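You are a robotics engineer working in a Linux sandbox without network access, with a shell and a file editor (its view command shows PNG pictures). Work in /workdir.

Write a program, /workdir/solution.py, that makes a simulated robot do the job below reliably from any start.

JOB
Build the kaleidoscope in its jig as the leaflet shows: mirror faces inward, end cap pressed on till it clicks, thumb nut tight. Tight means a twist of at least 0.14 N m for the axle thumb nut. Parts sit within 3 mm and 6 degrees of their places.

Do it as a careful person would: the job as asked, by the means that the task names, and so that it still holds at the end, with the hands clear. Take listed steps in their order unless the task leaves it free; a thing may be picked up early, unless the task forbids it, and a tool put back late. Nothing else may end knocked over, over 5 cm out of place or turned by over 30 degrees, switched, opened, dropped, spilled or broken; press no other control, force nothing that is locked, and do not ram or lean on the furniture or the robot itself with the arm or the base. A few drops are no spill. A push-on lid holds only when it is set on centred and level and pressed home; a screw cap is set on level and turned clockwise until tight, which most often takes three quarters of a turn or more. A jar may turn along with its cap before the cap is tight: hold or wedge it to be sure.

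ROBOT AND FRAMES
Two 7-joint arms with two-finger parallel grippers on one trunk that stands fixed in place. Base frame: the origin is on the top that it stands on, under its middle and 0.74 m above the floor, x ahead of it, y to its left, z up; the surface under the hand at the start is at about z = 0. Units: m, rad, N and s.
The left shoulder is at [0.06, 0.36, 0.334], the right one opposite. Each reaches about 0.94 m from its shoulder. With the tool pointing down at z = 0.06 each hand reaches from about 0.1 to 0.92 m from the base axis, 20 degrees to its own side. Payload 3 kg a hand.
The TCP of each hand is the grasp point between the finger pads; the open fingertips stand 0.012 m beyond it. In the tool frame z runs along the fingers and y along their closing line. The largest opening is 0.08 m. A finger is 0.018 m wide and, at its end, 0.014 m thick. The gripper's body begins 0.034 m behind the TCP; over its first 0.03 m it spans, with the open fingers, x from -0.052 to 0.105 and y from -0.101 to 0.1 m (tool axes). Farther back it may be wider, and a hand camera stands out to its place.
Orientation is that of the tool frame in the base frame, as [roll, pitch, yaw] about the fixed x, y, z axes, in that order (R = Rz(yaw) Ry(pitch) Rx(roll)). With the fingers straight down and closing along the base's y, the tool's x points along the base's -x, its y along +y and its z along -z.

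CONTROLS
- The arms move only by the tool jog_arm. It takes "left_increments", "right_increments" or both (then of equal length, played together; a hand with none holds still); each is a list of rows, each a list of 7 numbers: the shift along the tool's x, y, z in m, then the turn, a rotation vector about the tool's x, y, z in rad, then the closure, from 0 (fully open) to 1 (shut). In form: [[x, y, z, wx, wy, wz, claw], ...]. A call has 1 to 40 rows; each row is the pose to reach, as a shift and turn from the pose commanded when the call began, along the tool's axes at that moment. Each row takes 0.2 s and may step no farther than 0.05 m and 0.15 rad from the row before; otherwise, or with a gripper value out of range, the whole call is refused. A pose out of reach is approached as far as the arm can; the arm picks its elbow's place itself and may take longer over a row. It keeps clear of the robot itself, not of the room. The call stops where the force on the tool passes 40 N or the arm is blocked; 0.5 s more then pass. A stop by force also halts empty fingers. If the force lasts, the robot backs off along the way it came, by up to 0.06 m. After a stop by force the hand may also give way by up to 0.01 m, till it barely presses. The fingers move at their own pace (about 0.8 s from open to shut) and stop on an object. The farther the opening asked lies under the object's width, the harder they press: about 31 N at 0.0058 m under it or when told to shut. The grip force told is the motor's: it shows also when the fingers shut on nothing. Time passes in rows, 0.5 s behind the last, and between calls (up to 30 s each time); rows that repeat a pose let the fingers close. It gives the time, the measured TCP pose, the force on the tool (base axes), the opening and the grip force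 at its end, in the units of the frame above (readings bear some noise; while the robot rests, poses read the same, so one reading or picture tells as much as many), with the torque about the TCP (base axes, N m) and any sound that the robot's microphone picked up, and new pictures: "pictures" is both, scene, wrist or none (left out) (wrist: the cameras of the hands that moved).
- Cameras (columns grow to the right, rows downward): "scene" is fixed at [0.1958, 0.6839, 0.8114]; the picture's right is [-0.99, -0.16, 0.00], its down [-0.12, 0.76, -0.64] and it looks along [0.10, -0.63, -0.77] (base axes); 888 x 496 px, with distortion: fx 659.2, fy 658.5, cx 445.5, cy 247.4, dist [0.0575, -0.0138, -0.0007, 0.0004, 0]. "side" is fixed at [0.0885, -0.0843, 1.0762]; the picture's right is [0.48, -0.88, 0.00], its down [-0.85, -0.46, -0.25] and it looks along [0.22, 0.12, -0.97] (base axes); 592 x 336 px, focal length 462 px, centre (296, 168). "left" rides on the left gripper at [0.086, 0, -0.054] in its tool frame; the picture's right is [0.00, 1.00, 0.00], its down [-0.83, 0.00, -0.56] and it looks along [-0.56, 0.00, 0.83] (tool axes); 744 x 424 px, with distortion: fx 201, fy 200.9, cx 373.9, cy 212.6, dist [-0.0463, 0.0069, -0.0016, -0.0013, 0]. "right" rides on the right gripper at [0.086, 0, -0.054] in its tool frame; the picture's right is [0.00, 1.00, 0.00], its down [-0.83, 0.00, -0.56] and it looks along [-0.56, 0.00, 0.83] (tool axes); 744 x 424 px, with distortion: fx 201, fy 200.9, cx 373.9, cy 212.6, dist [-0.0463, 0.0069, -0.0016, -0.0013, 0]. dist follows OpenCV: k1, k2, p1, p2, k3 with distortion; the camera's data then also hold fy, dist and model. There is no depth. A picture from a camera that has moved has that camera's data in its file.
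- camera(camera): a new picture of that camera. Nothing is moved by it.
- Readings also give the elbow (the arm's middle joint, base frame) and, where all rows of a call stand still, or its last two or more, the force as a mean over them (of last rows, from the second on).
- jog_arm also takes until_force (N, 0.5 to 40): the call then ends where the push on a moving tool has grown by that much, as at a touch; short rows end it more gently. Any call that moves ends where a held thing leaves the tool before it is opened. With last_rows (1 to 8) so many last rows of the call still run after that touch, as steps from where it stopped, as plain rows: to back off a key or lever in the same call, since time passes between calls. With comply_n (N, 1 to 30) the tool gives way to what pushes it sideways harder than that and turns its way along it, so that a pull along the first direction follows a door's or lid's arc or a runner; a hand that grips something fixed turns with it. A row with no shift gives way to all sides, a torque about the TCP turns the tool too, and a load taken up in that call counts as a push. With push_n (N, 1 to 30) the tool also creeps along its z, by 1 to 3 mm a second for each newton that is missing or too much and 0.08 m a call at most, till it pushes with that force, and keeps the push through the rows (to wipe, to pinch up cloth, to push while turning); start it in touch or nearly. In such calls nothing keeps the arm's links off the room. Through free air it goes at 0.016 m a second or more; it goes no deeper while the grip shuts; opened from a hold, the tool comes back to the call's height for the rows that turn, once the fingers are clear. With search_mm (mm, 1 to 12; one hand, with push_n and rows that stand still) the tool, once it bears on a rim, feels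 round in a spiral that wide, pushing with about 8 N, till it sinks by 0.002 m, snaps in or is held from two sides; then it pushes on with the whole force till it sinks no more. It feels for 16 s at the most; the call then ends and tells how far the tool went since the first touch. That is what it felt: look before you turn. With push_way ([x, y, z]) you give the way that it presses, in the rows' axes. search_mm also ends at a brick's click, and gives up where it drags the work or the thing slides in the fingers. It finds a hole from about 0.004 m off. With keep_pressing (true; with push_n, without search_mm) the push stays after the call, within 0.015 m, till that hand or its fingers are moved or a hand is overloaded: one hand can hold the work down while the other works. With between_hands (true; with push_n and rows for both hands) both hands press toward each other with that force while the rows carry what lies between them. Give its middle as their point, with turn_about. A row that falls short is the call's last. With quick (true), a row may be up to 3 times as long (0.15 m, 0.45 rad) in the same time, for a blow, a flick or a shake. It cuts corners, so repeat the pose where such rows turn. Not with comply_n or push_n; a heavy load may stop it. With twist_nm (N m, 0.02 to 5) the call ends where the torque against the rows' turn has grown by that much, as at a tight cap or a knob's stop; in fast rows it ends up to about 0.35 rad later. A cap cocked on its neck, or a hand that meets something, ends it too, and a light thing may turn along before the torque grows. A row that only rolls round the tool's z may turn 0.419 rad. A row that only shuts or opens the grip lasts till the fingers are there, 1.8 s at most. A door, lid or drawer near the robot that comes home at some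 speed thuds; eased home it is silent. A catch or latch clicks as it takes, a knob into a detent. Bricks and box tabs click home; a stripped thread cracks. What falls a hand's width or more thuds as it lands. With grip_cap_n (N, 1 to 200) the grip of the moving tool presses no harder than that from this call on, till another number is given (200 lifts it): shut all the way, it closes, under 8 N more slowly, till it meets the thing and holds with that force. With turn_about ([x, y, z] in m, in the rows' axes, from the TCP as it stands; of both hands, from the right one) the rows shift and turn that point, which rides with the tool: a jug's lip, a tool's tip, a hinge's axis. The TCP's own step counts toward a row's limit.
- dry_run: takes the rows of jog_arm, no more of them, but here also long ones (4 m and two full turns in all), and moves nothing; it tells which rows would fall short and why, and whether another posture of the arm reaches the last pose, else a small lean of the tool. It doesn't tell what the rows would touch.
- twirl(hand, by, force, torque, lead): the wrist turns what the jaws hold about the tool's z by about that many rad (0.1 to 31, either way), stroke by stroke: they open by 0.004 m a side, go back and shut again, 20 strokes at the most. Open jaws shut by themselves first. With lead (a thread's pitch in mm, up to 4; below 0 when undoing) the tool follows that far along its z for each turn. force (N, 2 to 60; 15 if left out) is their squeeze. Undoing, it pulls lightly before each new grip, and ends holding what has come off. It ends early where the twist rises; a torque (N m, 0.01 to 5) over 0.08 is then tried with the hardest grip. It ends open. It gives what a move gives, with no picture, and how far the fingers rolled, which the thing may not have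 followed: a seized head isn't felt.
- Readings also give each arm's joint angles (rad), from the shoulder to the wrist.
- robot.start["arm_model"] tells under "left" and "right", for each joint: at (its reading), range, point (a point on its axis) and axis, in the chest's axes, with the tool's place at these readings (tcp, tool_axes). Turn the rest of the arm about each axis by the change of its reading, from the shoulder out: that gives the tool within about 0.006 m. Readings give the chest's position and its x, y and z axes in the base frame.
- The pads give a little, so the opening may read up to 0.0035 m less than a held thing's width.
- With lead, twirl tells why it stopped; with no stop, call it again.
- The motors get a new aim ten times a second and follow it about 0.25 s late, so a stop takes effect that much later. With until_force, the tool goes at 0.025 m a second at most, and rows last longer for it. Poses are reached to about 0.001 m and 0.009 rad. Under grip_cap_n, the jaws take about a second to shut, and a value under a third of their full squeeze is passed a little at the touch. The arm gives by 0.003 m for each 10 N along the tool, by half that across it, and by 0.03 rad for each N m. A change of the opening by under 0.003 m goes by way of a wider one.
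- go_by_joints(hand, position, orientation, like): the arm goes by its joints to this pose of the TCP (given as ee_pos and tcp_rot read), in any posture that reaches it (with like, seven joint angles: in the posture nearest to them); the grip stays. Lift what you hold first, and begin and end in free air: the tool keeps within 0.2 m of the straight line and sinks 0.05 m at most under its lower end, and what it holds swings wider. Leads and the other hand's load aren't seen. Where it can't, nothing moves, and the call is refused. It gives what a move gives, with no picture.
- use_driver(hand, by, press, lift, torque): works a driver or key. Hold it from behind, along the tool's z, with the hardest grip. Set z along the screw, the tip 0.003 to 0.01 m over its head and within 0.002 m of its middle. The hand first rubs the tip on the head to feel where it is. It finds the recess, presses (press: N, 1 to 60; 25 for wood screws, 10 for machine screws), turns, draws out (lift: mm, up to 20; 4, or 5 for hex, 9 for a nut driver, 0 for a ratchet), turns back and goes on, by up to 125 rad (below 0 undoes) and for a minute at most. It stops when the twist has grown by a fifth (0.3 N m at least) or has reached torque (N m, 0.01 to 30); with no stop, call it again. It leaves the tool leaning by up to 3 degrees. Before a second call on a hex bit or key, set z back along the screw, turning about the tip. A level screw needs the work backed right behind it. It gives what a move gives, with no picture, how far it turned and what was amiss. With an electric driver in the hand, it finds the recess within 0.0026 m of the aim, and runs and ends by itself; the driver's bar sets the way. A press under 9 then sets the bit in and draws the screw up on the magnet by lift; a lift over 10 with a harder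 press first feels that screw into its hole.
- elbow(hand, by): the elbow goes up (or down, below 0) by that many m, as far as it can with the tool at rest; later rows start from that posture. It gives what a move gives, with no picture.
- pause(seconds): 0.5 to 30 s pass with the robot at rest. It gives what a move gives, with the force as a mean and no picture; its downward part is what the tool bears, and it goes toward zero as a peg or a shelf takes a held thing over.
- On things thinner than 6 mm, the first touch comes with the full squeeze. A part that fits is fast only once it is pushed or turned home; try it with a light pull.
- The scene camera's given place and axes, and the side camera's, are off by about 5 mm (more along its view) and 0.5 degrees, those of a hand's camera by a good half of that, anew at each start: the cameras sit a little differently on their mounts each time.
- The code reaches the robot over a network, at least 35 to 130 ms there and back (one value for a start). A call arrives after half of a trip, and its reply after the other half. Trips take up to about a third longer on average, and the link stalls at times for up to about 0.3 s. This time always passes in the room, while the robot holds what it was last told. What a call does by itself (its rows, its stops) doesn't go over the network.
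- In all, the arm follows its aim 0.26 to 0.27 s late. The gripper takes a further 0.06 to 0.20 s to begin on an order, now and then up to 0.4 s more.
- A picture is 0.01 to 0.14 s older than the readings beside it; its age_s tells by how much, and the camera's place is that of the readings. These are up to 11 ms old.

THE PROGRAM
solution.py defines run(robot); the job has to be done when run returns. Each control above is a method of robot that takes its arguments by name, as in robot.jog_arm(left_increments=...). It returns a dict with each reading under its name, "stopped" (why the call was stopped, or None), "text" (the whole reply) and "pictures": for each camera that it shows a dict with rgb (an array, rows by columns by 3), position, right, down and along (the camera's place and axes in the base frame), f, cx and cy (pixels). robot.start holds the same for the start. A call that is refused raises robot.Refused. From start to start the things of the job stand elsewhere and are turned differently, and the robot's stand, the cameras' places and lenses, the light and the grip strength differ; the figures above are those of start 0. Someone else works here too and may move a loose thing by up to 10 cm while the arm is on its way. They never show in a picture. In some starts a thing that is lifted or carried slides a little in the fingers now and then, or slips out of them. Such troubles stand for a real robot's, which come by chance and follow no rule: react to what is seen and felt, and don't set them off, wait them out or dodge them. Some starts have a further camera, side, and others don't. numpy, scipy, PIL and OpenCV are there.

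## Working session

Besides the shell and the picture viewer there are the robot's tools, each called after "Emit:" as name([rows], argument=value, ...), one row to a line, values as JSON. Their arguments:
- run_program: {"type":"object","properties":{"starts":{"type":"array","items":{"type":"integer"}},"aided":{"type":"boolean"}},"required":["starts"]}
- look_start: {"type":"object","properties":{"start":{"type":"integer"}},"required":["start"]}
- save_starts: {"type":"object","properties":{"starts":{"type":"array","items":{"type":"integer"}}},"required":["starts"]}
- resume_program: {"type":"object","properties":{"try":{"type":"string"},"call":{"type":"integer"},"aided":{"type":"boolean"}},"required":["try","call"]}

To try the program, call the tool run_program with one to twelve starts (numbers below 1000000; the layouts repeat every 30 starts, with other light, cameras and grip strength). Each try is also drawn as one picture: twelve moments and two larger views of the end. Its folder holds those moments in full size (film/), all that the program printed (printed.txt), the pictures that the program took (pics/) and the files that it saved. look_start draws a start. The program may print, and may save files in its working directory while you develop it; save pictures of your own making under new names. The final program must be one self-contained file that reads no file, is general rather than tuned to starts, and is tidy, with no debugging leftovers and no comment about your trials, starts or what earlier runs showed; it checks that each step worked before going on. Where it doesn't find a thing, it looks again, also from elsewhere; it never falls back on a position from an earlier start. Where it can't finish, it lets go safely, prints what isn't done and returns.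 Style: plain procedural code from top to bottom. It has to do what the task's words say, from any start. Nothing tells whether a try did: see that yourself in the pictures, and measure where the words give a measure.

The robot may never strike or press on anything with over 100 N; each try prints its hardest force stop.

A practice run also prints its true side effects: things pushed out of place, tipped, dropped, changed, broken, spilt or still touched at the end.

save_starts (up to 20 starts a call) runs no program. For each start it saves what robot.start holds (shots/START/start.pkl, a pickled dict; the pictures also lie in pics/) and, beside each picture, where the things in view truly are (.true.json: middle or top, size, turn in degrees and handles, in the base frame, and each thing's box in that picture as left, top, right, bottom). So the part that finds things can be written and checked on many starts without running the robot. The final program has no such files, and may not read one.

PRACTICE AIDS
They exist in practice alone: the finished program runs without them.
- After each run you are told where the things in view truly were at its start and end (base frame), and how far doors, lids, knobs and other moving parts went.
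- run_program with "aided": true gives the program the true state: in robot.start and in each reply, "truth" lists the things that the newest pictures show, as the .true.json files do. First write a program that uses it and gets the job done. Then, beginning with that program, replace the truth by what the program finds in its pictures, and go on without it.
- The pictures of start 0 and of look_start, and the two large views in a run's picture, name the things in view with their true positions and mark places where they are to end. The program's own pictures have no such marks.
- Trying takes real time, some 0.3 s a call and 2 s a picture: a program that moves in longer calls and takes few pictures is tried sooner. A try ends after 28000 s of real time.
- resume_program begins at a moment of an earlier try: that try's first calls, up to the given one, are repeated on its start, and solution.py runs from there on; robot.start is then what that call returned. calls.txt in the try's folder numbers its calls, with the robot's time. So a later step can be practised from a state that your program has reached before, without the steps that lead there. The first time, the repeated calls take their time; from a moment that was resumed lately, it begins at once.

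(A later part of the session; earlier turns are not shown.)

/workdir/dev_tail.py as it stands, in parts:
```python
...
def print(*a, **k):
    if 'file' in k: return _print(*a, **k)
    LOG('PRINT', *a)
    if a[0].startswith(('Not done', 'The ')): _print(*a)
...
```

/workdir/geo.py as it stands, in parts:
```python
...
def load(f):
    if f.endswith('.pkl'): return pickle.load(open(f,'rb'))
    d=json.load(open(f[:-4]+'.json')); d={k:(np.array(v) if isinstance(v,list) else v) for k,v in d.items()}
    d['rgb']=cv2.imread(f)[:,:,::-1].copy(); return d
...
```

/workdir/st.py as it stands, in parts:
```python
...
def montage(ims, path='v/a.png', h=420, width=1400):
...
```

```bash
cd /workdir; python - <<'E'
import json,glob,cv2,numpy as np
from st import montage
for s,k in ((165,5),(135,22)):
  run='057' if s==165 else '054'
  for f in sorted(glob.glob(f'runs/{run}_start{s}/pics/*t.json'))[-k:]:
    d=json.load(open(f)); print(s,f[-14:],d['position'],d['along'])
ims=[cv2.imread(f) for f in sorted(glob.glob('runs/057_start165/pics/*t.png'))[-2:]]
ims+= [cv2.imread(f) for f in sorted(glob.glob('runs/057_start165/film/*'))[-2:]]
ims+= [cv2.imread(f) for f in sorted(glob.glob('runs/057_start150/pics/*t.png'))[-1:]]
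ims+= [cv2.imread(f) for f in sorted(glob.glob('runs/057_start170/pics/*t.png'))[-9:-8]]
montage(ims,h=380)
E
ls runs/057_start165/film; sed -n 275,345p runs/057_start165/calls.txt | awk '{printf "%s %s %s | ", $1,$2,substr($4,1,3)} END{print ""}'; cat t7.py | head -20
```

```text
165 675_right.json [0.177, -0.4106, 0.168] [-0.1799, 0.3104, -0.9334]
165 688_right.json [0.1786, -0.4104, 0.1997] [-0.1759, 0.308, -0.935]
165 692_right.json [0.1785, -0.411, 0.1679] [-0.1702, 0.3123, -0.9346]
165 702_right.json [0.1779, -0.4109, 0.1999] [-0.1741, 0.3119, -0.934]
165 705_right.json [0.177, -0.41, 0.1676] [-0.1775, 0.3033, -0.9362]
135 462_right.json [0.1155, -0.492, 0.1998] [-0.3082, 0.1767, -0.9347]
135 465_right.json [0.096, -0.4651, 0.1998] [-0.1244, 0.3324, -0.9349]
135 469_right.json [0.1139, -0.4882, 0.1683] [-0.3025, 0.19, -0.9341]
135 479_right.json [0.1047, -0.491, 0.1997] [-0.2543, 0.2515, -0.9339]
135 482_right.json [0.1339, -0.5063, 0.1995] [-0.3555, 0.0314, -0.9342]
135 487_right.json [0.1078, -0.4905, 0.1678] [-0.2734, 0.2311, -0.9337]
135 497_right.json [0.1063, -0.4803, 0.1776] [-0.0645, 0.0117, -0.9978]
135 500_right.json [0.1038, -0.467, 0.1777] [-0.0565, 0.03, -0.9979]
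135 504_right.json [0.1065, -0.4767, 0.1456] [-0.0631, 0.0123, -0.9979]
135 510_right.json [0.1067, -0.4772, 0.1778] [-0.063, 0.0118, -0.9979]
135 514_right.json [0.4196, -0.3321, 0.1981] [0.0051, 0.3544, -0.9352]
135 519_right.json [0.4204, -0.3317, 0.1921] [-0.0019, 0.3501, -0.9367]
135 /528_left.json [0.4931, -0.2559, 0.1315] [-0.4707, -0.5132, -0.7177]
135 /531_left.json [0.4325, -0.2324, 0.1314] [-0.0301, -0.6937, -0.7197]
135 /535_left.json [0.4907, -0.2555, 0.0986] [-0.4607, -0.5223, -0.7176]
135 /540_left.json [0.4904, -0.2561, 0.1306] [-0.4608, -0.5223, -0.7176]
135 /544_left.json [0.2046, -0.2635, 0.1885] [-0.1601, 0.0959, -0.9824]
135 /549_left.json [0.2054, -0.2632, 0.1835] [-0.1603, 0.0963, -0.9823]
135 /555_left.json [0.1468, -0.2398, 0.1406] [0.5292, -0.1911, -0.8267]
135 /558_left.json [0.1456, -0.2389, 0.1088] [0.5291, -0.1913, -0.8267]
135 /566_left.json [0.2767, -0.0745, 0.2937] [0.4345, -0.36, -0.8256]
135 /648_left.json [0.4285, -0.1414, 0.3046] [-0.5597, 0.0695, -0.8258]
00_0s.png
01_43s.png
02_78s.png
03_112s.png
04_162s.png
05_231s.png
06_291s.png
07_406s.png
08_558s.png
09_689s.png
10_807s.png
11_937s.png
275 438.3 go_ | 276 440.1 go_ | 277 441.1 go_ | 278 442.2 pau | 279 442.2 cam | 280 444.0 go_ | 281 445.1 pau | 282 445.1 cam | 283 446.8 go_ | 284 449.2 jog | 285 450.3 pau | 286 450.4 cam | 287 452.4 jog | 288 454.2 jog | 289 457.6 jog | 290 459.5 go_ | 291 461.4 go_ | 292 463.3 go_ | 293 464.2 go_ | 294 465.2 go_ | 295 466.3 pau | 296 466.4 cam | 297 468.4 jog | 298 469.2 go_ | 299 470.1 go_ | 300 472.5 jog | 301 476.9 jog | 302 477.9 jog | 303 479.0 pau | 304 479.1 cam | 305 481.1 jog | 306 483.7 jog | 307 484.8 pau | 308 484.9 cam | 309 489.1 go_ | 310 491.3 jog | 311 493.8 go_ | 312 496.3 go_ | 313 497.4 go_ | 314 498.6 go_ | 315 499.7 pau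 | 316 499.8 cam | 317 502.3 jog | 318 503.4 pau | 319 503.4 cam | 320 505.3 jog | 321 506.5 jog | 322 507.7 jog | 323 508.7 jog | 324 509.9 jog | 325 510.7 jog | 326 513.5 jog | 327 514.9 go_ | 328 515.8 go_ | 329 517.0 jog | 330 518.1 go_ | 331 519.0 go_ | 332 520.3 jog | 333 521.5 go_ | 334 522.9 go_ | 335 524.0 go_ | 336 525.1 go_ | 337 526.2 pau | 338 526.3 cam | 339 528.8 jog | 340 529.9 pau | 341 530.0 cam | 342 531.8 jog | 343 533.0 jog | 344 534.2 jog | 345 535.0 jog | 
import re,glob
for f in sorted(glob.glob('runs/0[2345]*/log.txt')):
    txt=open(f).read(); L=txt.split('\n'); out=[]
    steps=re.findall(r'=== STEP (.*) after',txt)
    for i,l in enumerate(L):
        if 'slipped out' in l and not any('DROP' in x for x in L[max(i-8,0):i]):
            mv=[x for x in L[max(i-6,0):i] if re.match(r'\s+\d+ (jog|go_|pau|twi)',x)]
            ctx=[x for x in L[:i] if x.startswith('>')]
            m=re.search(r'(\w+) t(\d+)/\d+ \[([^\]]*)\]',mv[-1]) if mv else None
            out.append('%s in %s %s'%(l[6:].split(':')[0],ctx[-1][2:12] if ctx else '',m and m.groups()))
    if out: print(f[5:-8],len(steps),out)
```

View /workdir/v/a.png

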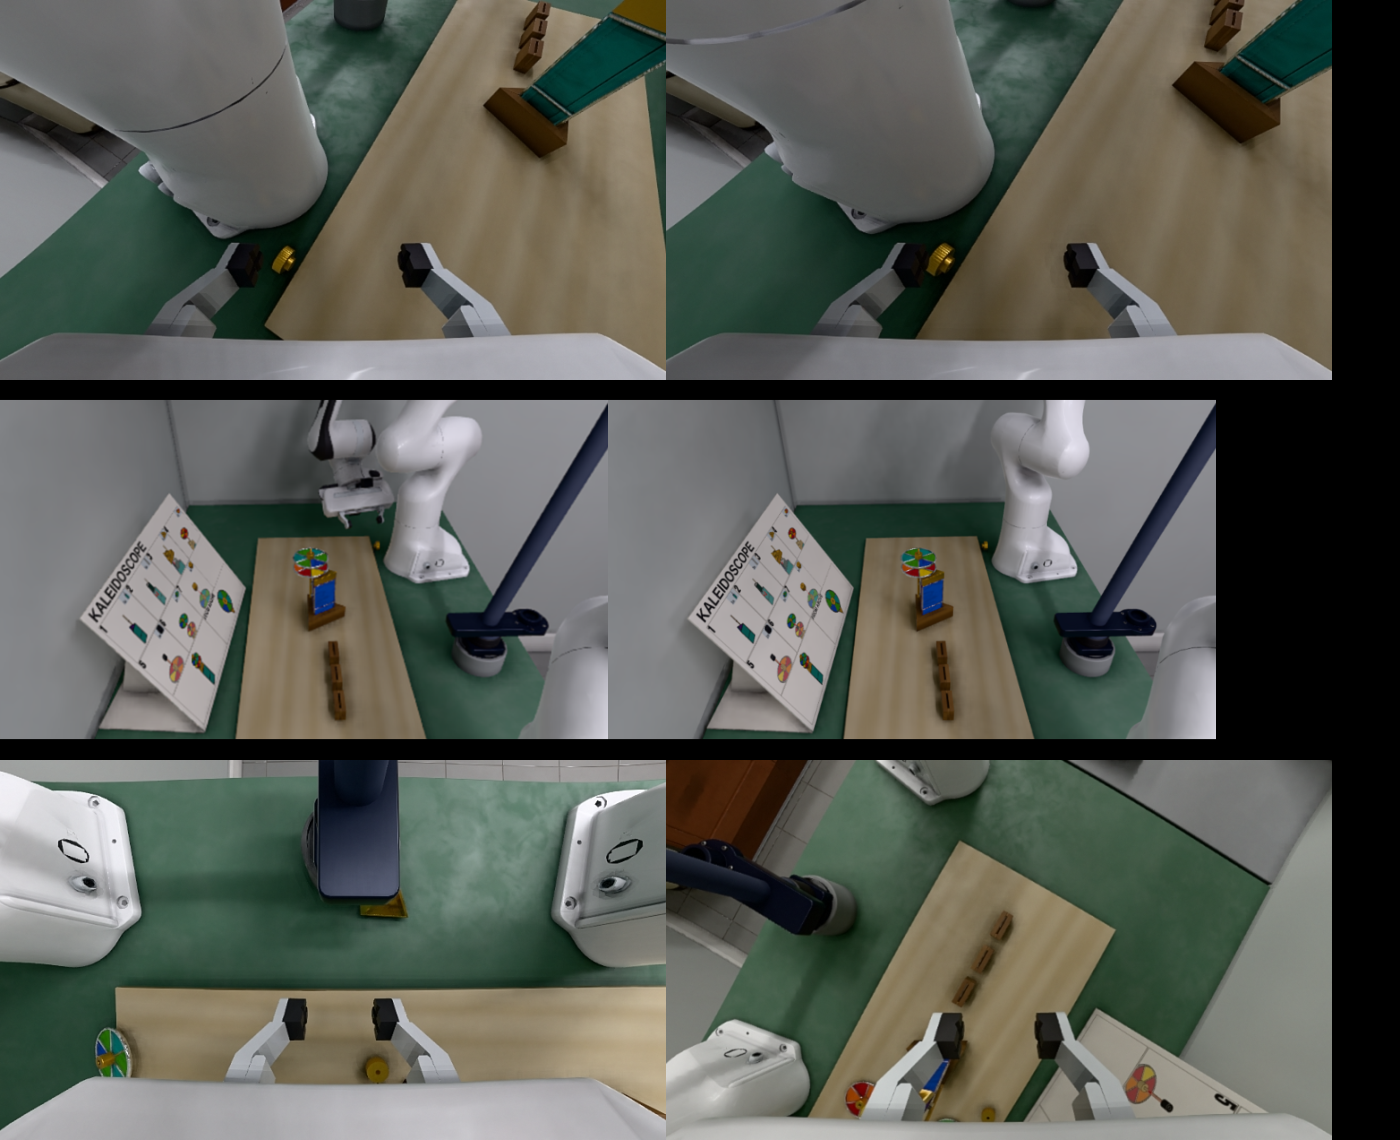

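```bash
cd /workdir; cat dev.json; wc -l src/*.py; cat src/h_hand.py
```

```text
{}
   68 src/a_head.py
  103 src/b_shapes.py
  264 src/c_plan.py
  141 src/d_move.py
  199 src/e_see.py
  207 src/f_find.py
  176 src/g_look.py
  333 src/h_hand.py
  286 src/i_job.py
 1777 total


# ---------------------------------------------------------------- picking up and putting down

WALLS = dict(zip(MIRRORS, (0, -120, -240)))
# The heights of the parts' feet in their seats; the nut's is where its thread begins to bite.
SEAT_HEIGHTS = {'cap': 0.122, 'red wheel': 0.151, 'spacer': 0.165, 'green wheel': 0.175, 'nut': 0.1945}
NUT_HOME = 0.1895
# The middle of the right hand's yaws that the wrist reaches comfortably over the barrel.
EASY_YAW = 65
# A grip of this cost or more only serves to set a part down somewhere better.
DETOUR = 2.0
LEANS = (0, 10, 20, 30, 38, 45, 55, -10, -20, -25, -30)


def seats_of(name):
    """The frames that a thing may have in its seat, in the barrel's frame."""
    if name in MIRRORS:
        return pose(turn=rot('z', WALLS[name])) @ pose((0.0113, 0, 0.137)) @ np.array([np.eye(4), OTHER_END])
    place = SEAT_HEIGHTS[name] * UP + (name != 'cap') * AXLE
    return np.array([pose(place, rot('z', yaw)) for yaw in range(0, 360, {'cap': 120, 'spacer': 20, 'nut': 20}.get(name, 360))])


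def seat_costs(name, grips):
    """How awkward each grip is at each of the thing's seats; infinite where it will not do. One that is already had gets some slack."""
    costs, slack = [], S.held_name == name
    for seat in seats_of(name):
        tools = S.things['barrel'].frame @ seat @ grips
        yaws = (S.arm.sense * np.degrees(np.arctan2(-tools[:, 0, 1], tools[:, 1, 1])) + 115) % 360 - 115
        lean = 180 - tilt_of(tools) - 3 * slack
        if name in MIRRORS:
            costs.append(np.where((lean < 60) & (tools[:, 2, 3] > 0.105), np.maximum(lean - 45, 0) / 10, np.inf))
            continue
        good = (np.abs(yaws - EASY_YAW) < 140 + 10 * slack) & (lean < (28 if name == 'cap' else 9))
        if name == 'cap':
            good[good] = hand_gap(tools[good], 0.036, (name, *MIRRORS), load=False) > (0 if slack else 0.003)
        costs.append(np.where(good, np.maximum(lean, 0) / 60 + np.abs(yaws - EASY_YAW) / 500, np.inf))
    return np.array(costs)


def grip(height, yaw, lean):
    """The tool's pose round an upright part, with the fingertips' lowest corner at that height."""
    sine = np.sin(np.radians(lean))
    return pose(turn=rot('z', yaw)) @ pose((-0.007 * sine, 0, height + 0.009 * abs(sine)), rot('y', lean) @ DOWN) @ pose((0, 0, -0.012))


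def part_grips(item):
    """Grips in a lying part's frame, and the width that each spans."""
    part, tilt = PARTS[item.kind], tilt_of(item.frame)
    if tilt < 30 or (item.kind == 'cap' and tilt < 150):
        leans = LEANS if tilt < 30 else (50, 60, 75, 90, -70, -80, -90)
        grips = np.array([grip(part.grip_at, yaw, lean) for lean, yaw in product(leans, range(0, 360, 10))])
        return grips, np.full(len(grips), part.width)
    # A toppled part is taken wherever it is widest, and an upturned cap between a corner and the side across from it.
    middle, skin = middle_of(item), apply(item.frame, skin_of(item))
    height = max(middle[2] - 0.0055, skin[:, 2].min() + 0.0015)
    heading, yaws = (yaw_of(item.frame), range(30, 360, 60)) if item.kind == 'cap' else (heading_of(item.frame), range(0, 360, 10))
    works = pose((*middle[:2], height), rot('z', heading)) @ [grip(0, yaw, lean) for lean, yaw in product(LEANS, yaws)]
    across = (skin - middle) @ works[:, :3, 1].T
    return inverse(item.frame) @ shifted(works, works[:, :3, 1] * (across.min(0) + across.max(0))[:, None] / 2), np.ptp(across, axis=0)


def mirror_grips(item):
    """Grips across a lying mirror's width, in its frame: aslant at an end, so that it can be hung straight down, or else nearer its middle."""
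    side, grips = np.sign(item.frame[2, 0]), []
    for end, inset, lean in product((np.eye(4), OTHER_END), (0.015, 0.025, 0.04, 0.06), (45, 38, 25, 10, 0, -15)):
        underside = end @ pose((-0.001 * side, 0, -inset), rot('z', 90 + 90 * side) @ rot('y', -90))
        place = (item.frame @ underside)[:3, 3]
        grips.append(underside @ grip(max(floor_at(place, 0.01) + 0.001 - place[2], -0.004), 0, lean))
    return np.array(grips), np.full(len(grips), 0.032)


def clearance(name, works, widths, openings):
    """How far the hand stays from all else as it comes down open to each pose, and as it closes there."""
    gaps, sizes = np.full(len(works), np.inf), np.ceil(np.array([openings] * 4 + [widths]) / 0.002) * 0.002
    for lift, size in zip((0, 0.02, 0.04, 0.06, 0), sizes):
        for opening in np.unique(size):
            left = (gaps > 0.003) & (size == opening)
            gaps[left] = np.minimum(gaps[left], hand_gap(shifted(works[left], lift * UP), opening, (name,)))
    return gaps


def unrest(name, turns):
    """By how many degrees a thing that is turned so differs from how it should lie: upright, or a mirror flat."""
    if name in MIRRORS:
        return np.degrees(np.arccos(np.minimum(np.abs(turns[..., 2, 0]), 1)))
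    return np.minimum(tilt_of(turns), 180 - tilt_of(turns) if name == 'spacer' else 180)


def grips_for(name):
    """The tool's possible poses in a thing's frame, their costs and the openings for them."""
    item = S.things[name]
    if stands_in_holder(name):
        leans = (30, 25) if WALLS[name] == 0 else (-20, -15)
        return np.array([pose((0, 0, -0.002), rot('z', 180) @ rot('y', lean) @ DOWN) for lean in leans]), np.array([0, 0.5]), [0.044] * 2
    grips, widths = mirror_grips(item) if name in MIRRORS else part_grips(item)
    openings = np.minimum(widths + 0.012, 0.08)
    if name in PARTS and item.frame[2, 3] > 0.1:
        return grips, seat_costs(name, grips)[0], openings
    gaps = clearance(name, item.frame @ grips, widths, openings)
    if radius_of(name) < 0.02 and (gaps > 0.003).sum() < 6:
        # In a tight spot the hand comes down wide open and off centre, and one finger sweeps the part out as they close.
        grips = np.concatenate([grips @ pose((0, offset, 0)) for offset in (0, 0.021, -0.021)])
        widths, openings = np.tile(widths, 3), np.r_[openings, openings + 0.042, openings + 0.042]
        gaps = clearance(name, item.frame @ grips, widths, openings)
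    rest = np.min([unrest(name, rot('y', lean) @ DOWN @ inverse(grips)[:, :3, :3]) for lean in range(-30, 46, 5)], axis=0)
    detour = DETOUR + (180 - tilt_of(item.frame @ grips)) / 30 + rest / 10
    costs = np.minimum(seat_costs(name, grips).min(0), detour) + 20 * (openings - widths - 0.012) + 100 * np.maximum(0.0075 - gaps, 0)
    return grips, np.where(gaps > 0.003, costs, np.inf), openings


def touches_for(name):
    """The same for the poses in which a fingertip rests on top of a lying thing: both tips shut, or one of the open hand."""
    item = S.things[name]
    skin = apply(item.frame, skin_of(item))
    spots = [skin[skin[:, 2] > skin[:, 2].max() - 0.002].mean(0)]
    if name in MIRRORS:
        spots = apply(item.frame, np.outer((0.15, 0.5, 0.85), MIRROR_FOOT)) + 0.002 * UP
    # Shut fingers that lean far would hide the thing from the camera.
    choices = [choice for choice in product((0, 0.047, -0.047), spots, LEANS, range(0, 360, 15)) if choice[0] or choice[2] < 35]
    works = np.array([pose(spot) @ grip(0, yaw, lean) @ pose((0, offset, 0)) for offset, spot, lean, yaw in choices])
    openings = np.array([0.08 * (offset != 0) for offset, *_ in choices])
    gaps = clearance(name, works, openings, openings)
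    costs = DETOUR + 5 * openings + (180 - tilt_of(works)) / 100 + 100 * np.maximum(0.0075 - gaps, 0)
    return inverse(item.frame) @ works, np.where(gaps > 0.003, costs, np.inf), openings


def effort(name, plan):
    """What it costs the arm at work to come at a lying thing by that plan and bring it to its seat."""
    grips, costs, _ = plan(name)
    works = S.things[name].frame @ grips
    options = options_for(works, shifted(works, 0.06 * UP), costs, np.inf)
    if not options:
        return np.inf
    cost, index, _ = options[0]
    works = S.things['barrel'].frame @ seats_of(name) @ grips[index]
    there = options_for(works, shifted(works, 0.12 * UP), seat_costs(name, grips[index:index + 1])[:, 0], 3.0)
    return cost + (there[0][0] if there else DETOUR)


def best_hand(name, plan):
    """The hand that deals with a lying thing most easily, and what that costs."""
    hand, q = S.arm.hand, S.q
    costs = {hand: effort(name, plan) + S.failures[name, hand]}
    if costs[hand] > 1.5:
        other = OTHER[hand]
        switch_arm(other)
        S.q = PARKED
        costs[other] = effort(name, plan) + S.failures[name, other] + 0.5
        switch_arm(hand)
        S.q = q
    return min(costs.items(), key=lambda pair: pair[1])


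def reach_for(name, plan, hover):
    """Brings the hand down to just over the best pose of a plan, looking at the thing on the way. Returns the opening."""
    item = S.things[name]
    grips, costs, openings = plan(name)
    set_opening(openings[np.argmin(costs)])
    planned, works = item.frame, item.frame @ grips
    index = go_to_best(works, shifted(works, 0.06 * UP), costs)
    if abs(openings[index] - S.width) > 0.002:
        set_opening(openings[index])
    for first, height in ((True, 0.028), (False, hover)):
        look_closely(name, first)
        if np.linalg.norm(rotvec(planned[:3, :3].T @ item.frame[:3, :3])) > 0.2:
            raise Setback(f'the {name} is turned otherwise than it seemed')
        if jog(shifted(item.frame @ grips[index], height * UP), step=0.005, force=4):
            raise Setback(f'the fingers touched something on the way to the {name}')
    return openings[index]


def way_out(name, ways, lengths):
    """The level shift that takes a lying thing, and the hand on it, farthest from all else without meeting anything."""
    skin = apply(S.things[name].frame, skin_of(S.things[name]))
    balls = obstacles((name,))
    balls = balls[(balls[:, 2] > skin[:, 2].min() + 0.003) & (balls[:, 2] < 0.2)]
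    depth, gap, choices = depth_of(skin, name), hand_gap(S.tool[None], S.width, (name,))[0], []
    for way in ways:
        for shift in np.outer(lengths, (*way, 0)):
            goal = shifted(S.tool, shift)
            q, miss = follow(S.q[None], goal, 6)
            if (depth_of(skin + shift, name) > depth + 0.001 or hand_gap(goal[None], S.width, (name,))[0] < min(gap - 0.001, 0.003)
                    or miss[0] > 0.001 or joint_room(q)[0] < 0.05 or arm_gap(q)[0] < 0.005):
                break
            rooms = np.linalg.norm((skin[::5] + shift)[:, None, :2] - balls[:, :2], axis=-1) - balls[:, 3]
            room = np.minimum(rooms[:, balls[:, 3] == 0].min(1), 0.06) + np.minimum(rooms[:, balls[:, 3] > 0].min(1), 0.15)
            choices.append((room.mean() + min(room_gap(skin + shift).min(), 0.1), shift))
    if not choices:
        raise NoWay(f'the {name} cannot be drawn out')
    return max(choices, key=lambda choice: choice[0])[1]


def draw_out(name):
    """Presses a fingertip on a thing that no grip can get at, and draws it toward the open."""
    hand, cost = best_hand(name, touches_for)
    if np.isinf(cost):
        study(name)
        raise Setback(f'the {name} seems to be out of reach')
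    take_over(hand)
    reach_for(name, touches_for, 0.004)
    item = S.things[name]
    # One that rolls goes half as far as the fingertip, which takes a short stroke from just behind its top and leaves it still going.
    rolls = name in ('nut', 'spacer') and 30 < tilt_of(item.frame) < 150
    lengths = [1.3 * radius_of(name)] if rolls else np.arange(0.01, 0.075, 0.01)
    shift = way_out(name, ring(1, 4 if rolls else 24, heading_of(item.frame)), lengths)
    slant = 0.012 * UP + 0.4 * rolls * shift
    if not jog(shifted(S.aim, -slant), step=0.002, force=2):
        raise Setback(f'the fingertip has missed the {name}')
    rows = np.linspace(0, np.r_[shift @ S.aim[:3, :3], 0, 0, 0], int(np.linalg.norm(shift) / 0.006) + 2)
    play(rows.tolist(), None, push_n=3, push_way=(-S.tool[2, :3]).tolist(), until_force=12)
    S.dbg = LOG('DRAW', shift * 1000)
    item.frame = shifted(item.frame, shift * (0.6 if rolls else 0.9))
    jog(shifted(S.aim, slant), step=0.005)
    rise()


def pick(name):
    """Takes a thing up with the best hand and the best grip that it allows."""
    if name not in S.things and not locate(name):
        if name in MIRRORS:
            S.things[name] = in_holder(name)
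        raise Setback(f'the {name} is not to be found')
    for _ in range(8):
        hand, cost = best_hand(name, grips_for)
        if np.isfinite(cost):
            break
        draw_out(name)
    take_over(hand)
    thin = name in MIRRORS and not stands_in_holder(name)
    opening = reach_for(name, grips_for, 0.003 * thin)
    if thin:
        jog(shifted(S.aim, -0.006 * UP), step=0.001, force=2)
    set_opening(0)
    if not 0.008 < S.width < opening - 0.003:
        set_opening(opening)
        raise Setback(f'the fingers did not close on the {name}')
    take_hold(name)
    if jog(shifted(S.aim, 0.06 * UP), step=0.005, force=10):
        raise Setback(f'the {name} caught on something')
    if thin:
        look_at_load()


def take_hold(name):
    """Notes that the fingers have a thing midway between them. The frame of one with two like ends is turned to suit the hand."""
    S.held, S.held_name = S.things.pop(name), name
    S.grip = inverse(S.tool) @ S.held.frame
    across = apply(S.grip, S.held.solids[1].skin if name == 'cap' and S.width < 0.035 else skin_of(S.held))[:, 1]
    S.grip[1, 3] -= (across.min() + across.max()) / 2
    if (name in MIRRORS or name == 'spacer') and S.grip[2, 2] > 0:
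        S.grip = S.grip @ pose(2 * apply(inverse(S.held.frame), middle_of(S.held)), rot('x', 180))
    S.held.frame = S.tool @ S.grip
    if name in MIRRORS and apply(inverse(S.grip), CAMERA)[0] > 0:
        S.held = thing('mirror', S.held.frame)


def lower(height, force=3, step=0.003):
    """Lowers the held thing till its frame is at that height or it touches. Tells whether it touched."""
    return jog(shifted(S.aim, (height - (S.aim @ S.grip)[2, 3]) * UP), step, force)


def feel_down(width):
    """Feels round, pressing straight down, until the held part sinks."""
    stand(3, push_n=4, search_mm=width, push_way=(-S.tool[2, :3]).tolist())


def let_go(frame, opening):
    """Opens the fingers; the thing is then taken to have that frame."""
    S.held.frame = frame
    S.things[S.held_name], S.held, S.held_name = S.held, None, None
    set_opening(opening)


def free_spots(name):
    """The best few places on the board to set a part down at."""
    spots = apply(S.board.frame, [(x, y, BOARD_TOP) for x in np.arange(-0.1, 0.11, 0.02) for y in np.arange(-0.3, 0.31, 0.02)])
    others = np.concatenate([apply(item.frame, skin_of(item)) for item in S.things.values()])
    room = np.linalg.norm(spots[:, None, :2] - others[:, :2], axis=-1).min(1) - radius_of(name)
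    from_axle, from_base = [np.linalg.norm((spots - place)[:, :2], axis=1) for place in (apply(S.things['barrel'].frame, AXLE), S.arm.point[0])]
    cost = 30 * np.maximum(0.055 - room, 0) + 20 * np.maximum(0.17 - from_axle, 0) + 10 * np.maximum(np.abs(from_base - 0.5) - 0.15, 0)
    cost += np.linalg.norm(apply(inverse(S.board.frame), spots)[:, :2] - (0.04, -0.19), axis=1)
    best = []
    for index in np.argsort(cost):
        if len(best) < 3 and room[index] > 0.012 and all(np.linalg.norm(spots[index] - other) > 0.05 for other in best):
            best.append(spots[index])
    return best


def put_down(turn=0):
    """Sets the held thing down in the open, as nearly as the grip allows in the way that it should lie, and looks how it does.

    If it can be, it is turned round by so many degrees. One that is to tip over may be let go just above the board, where the hand can lean further.
    """
    item, name = S.held, S.held_name
    look_at_load()
    leans = np.arange(-50, 81)
    turns = rot('y', leans[:, None]) @ DOWN @ S.grip[:3, :3]
    angles = unrest(name, turns)
    choices = [choice for choice in range(angles.argmin() % 5, len(leans), 5) if angles[choice] < angles.min() + 70]
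    frames, costs = [], []
    for (rank, spot), choice, yaw, lift in product(enumerate(free_spots(name)), choices, range(0, 360, 30), (0, 0.012)):
        if not lift or angles[choice] > 30:
            frames.append(laid(thing(item.kind, pose(turn=rot('z', yaw) @ turns[choice])), spot + lift * UP))
            turned = abs(np.degrees(rotvec(frames[-1][:3, :3] @ item.frame[:3, :3].T)[2]))
            costs.append(max(np.sqrt(angles[choice]) / 1.5, angles[choice] / 10) + 25 * lift + rank / 2 + abs(turned - turn) / (90 if turn else 900))
    works, opening = np.array(frames) @ inverse(S.grip), min(S.width + 0.014, 0.08)
    costs = np.where(hand_gap(shifted(works, 0.002 * UP), opening, load=False) > 0.003, costs, np.inf)
    index = go_to_best(works, shifted(works, 0.05 * UP), costs)
    near = shifted(works[index:index + 1], 0.006 * UP)
    gap = hand_gap(near, opening)[0]
    review([shoot()])
    if hand_gap(near, opening)[0] < min(gap - 0.001, 0.002):
        raise Setback('something lies where the part was to go')
    lower(frames[index][2, 3] - 0.006, force=2, step=0.003)
    let_go(item.frame, opening)
    rise(0.05)
    find(name, [shoot()])


def grip_suits(name):
    return S.held_name == name and np.isfinite(seat_costs(name, inverse(S.grip)[None])).any()


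def fetch(name):
    """Ends holding a thing by a grip that suits its seat; one that lies badly is first set down somewhere better."""
    for turn in (0, 70, 40, 90):
        if not S.held:
            pick(name)
        if grip_suits(name):
            return
        put_down(turn)
    raise Setback(f'no good grip on the {name} was found')
```

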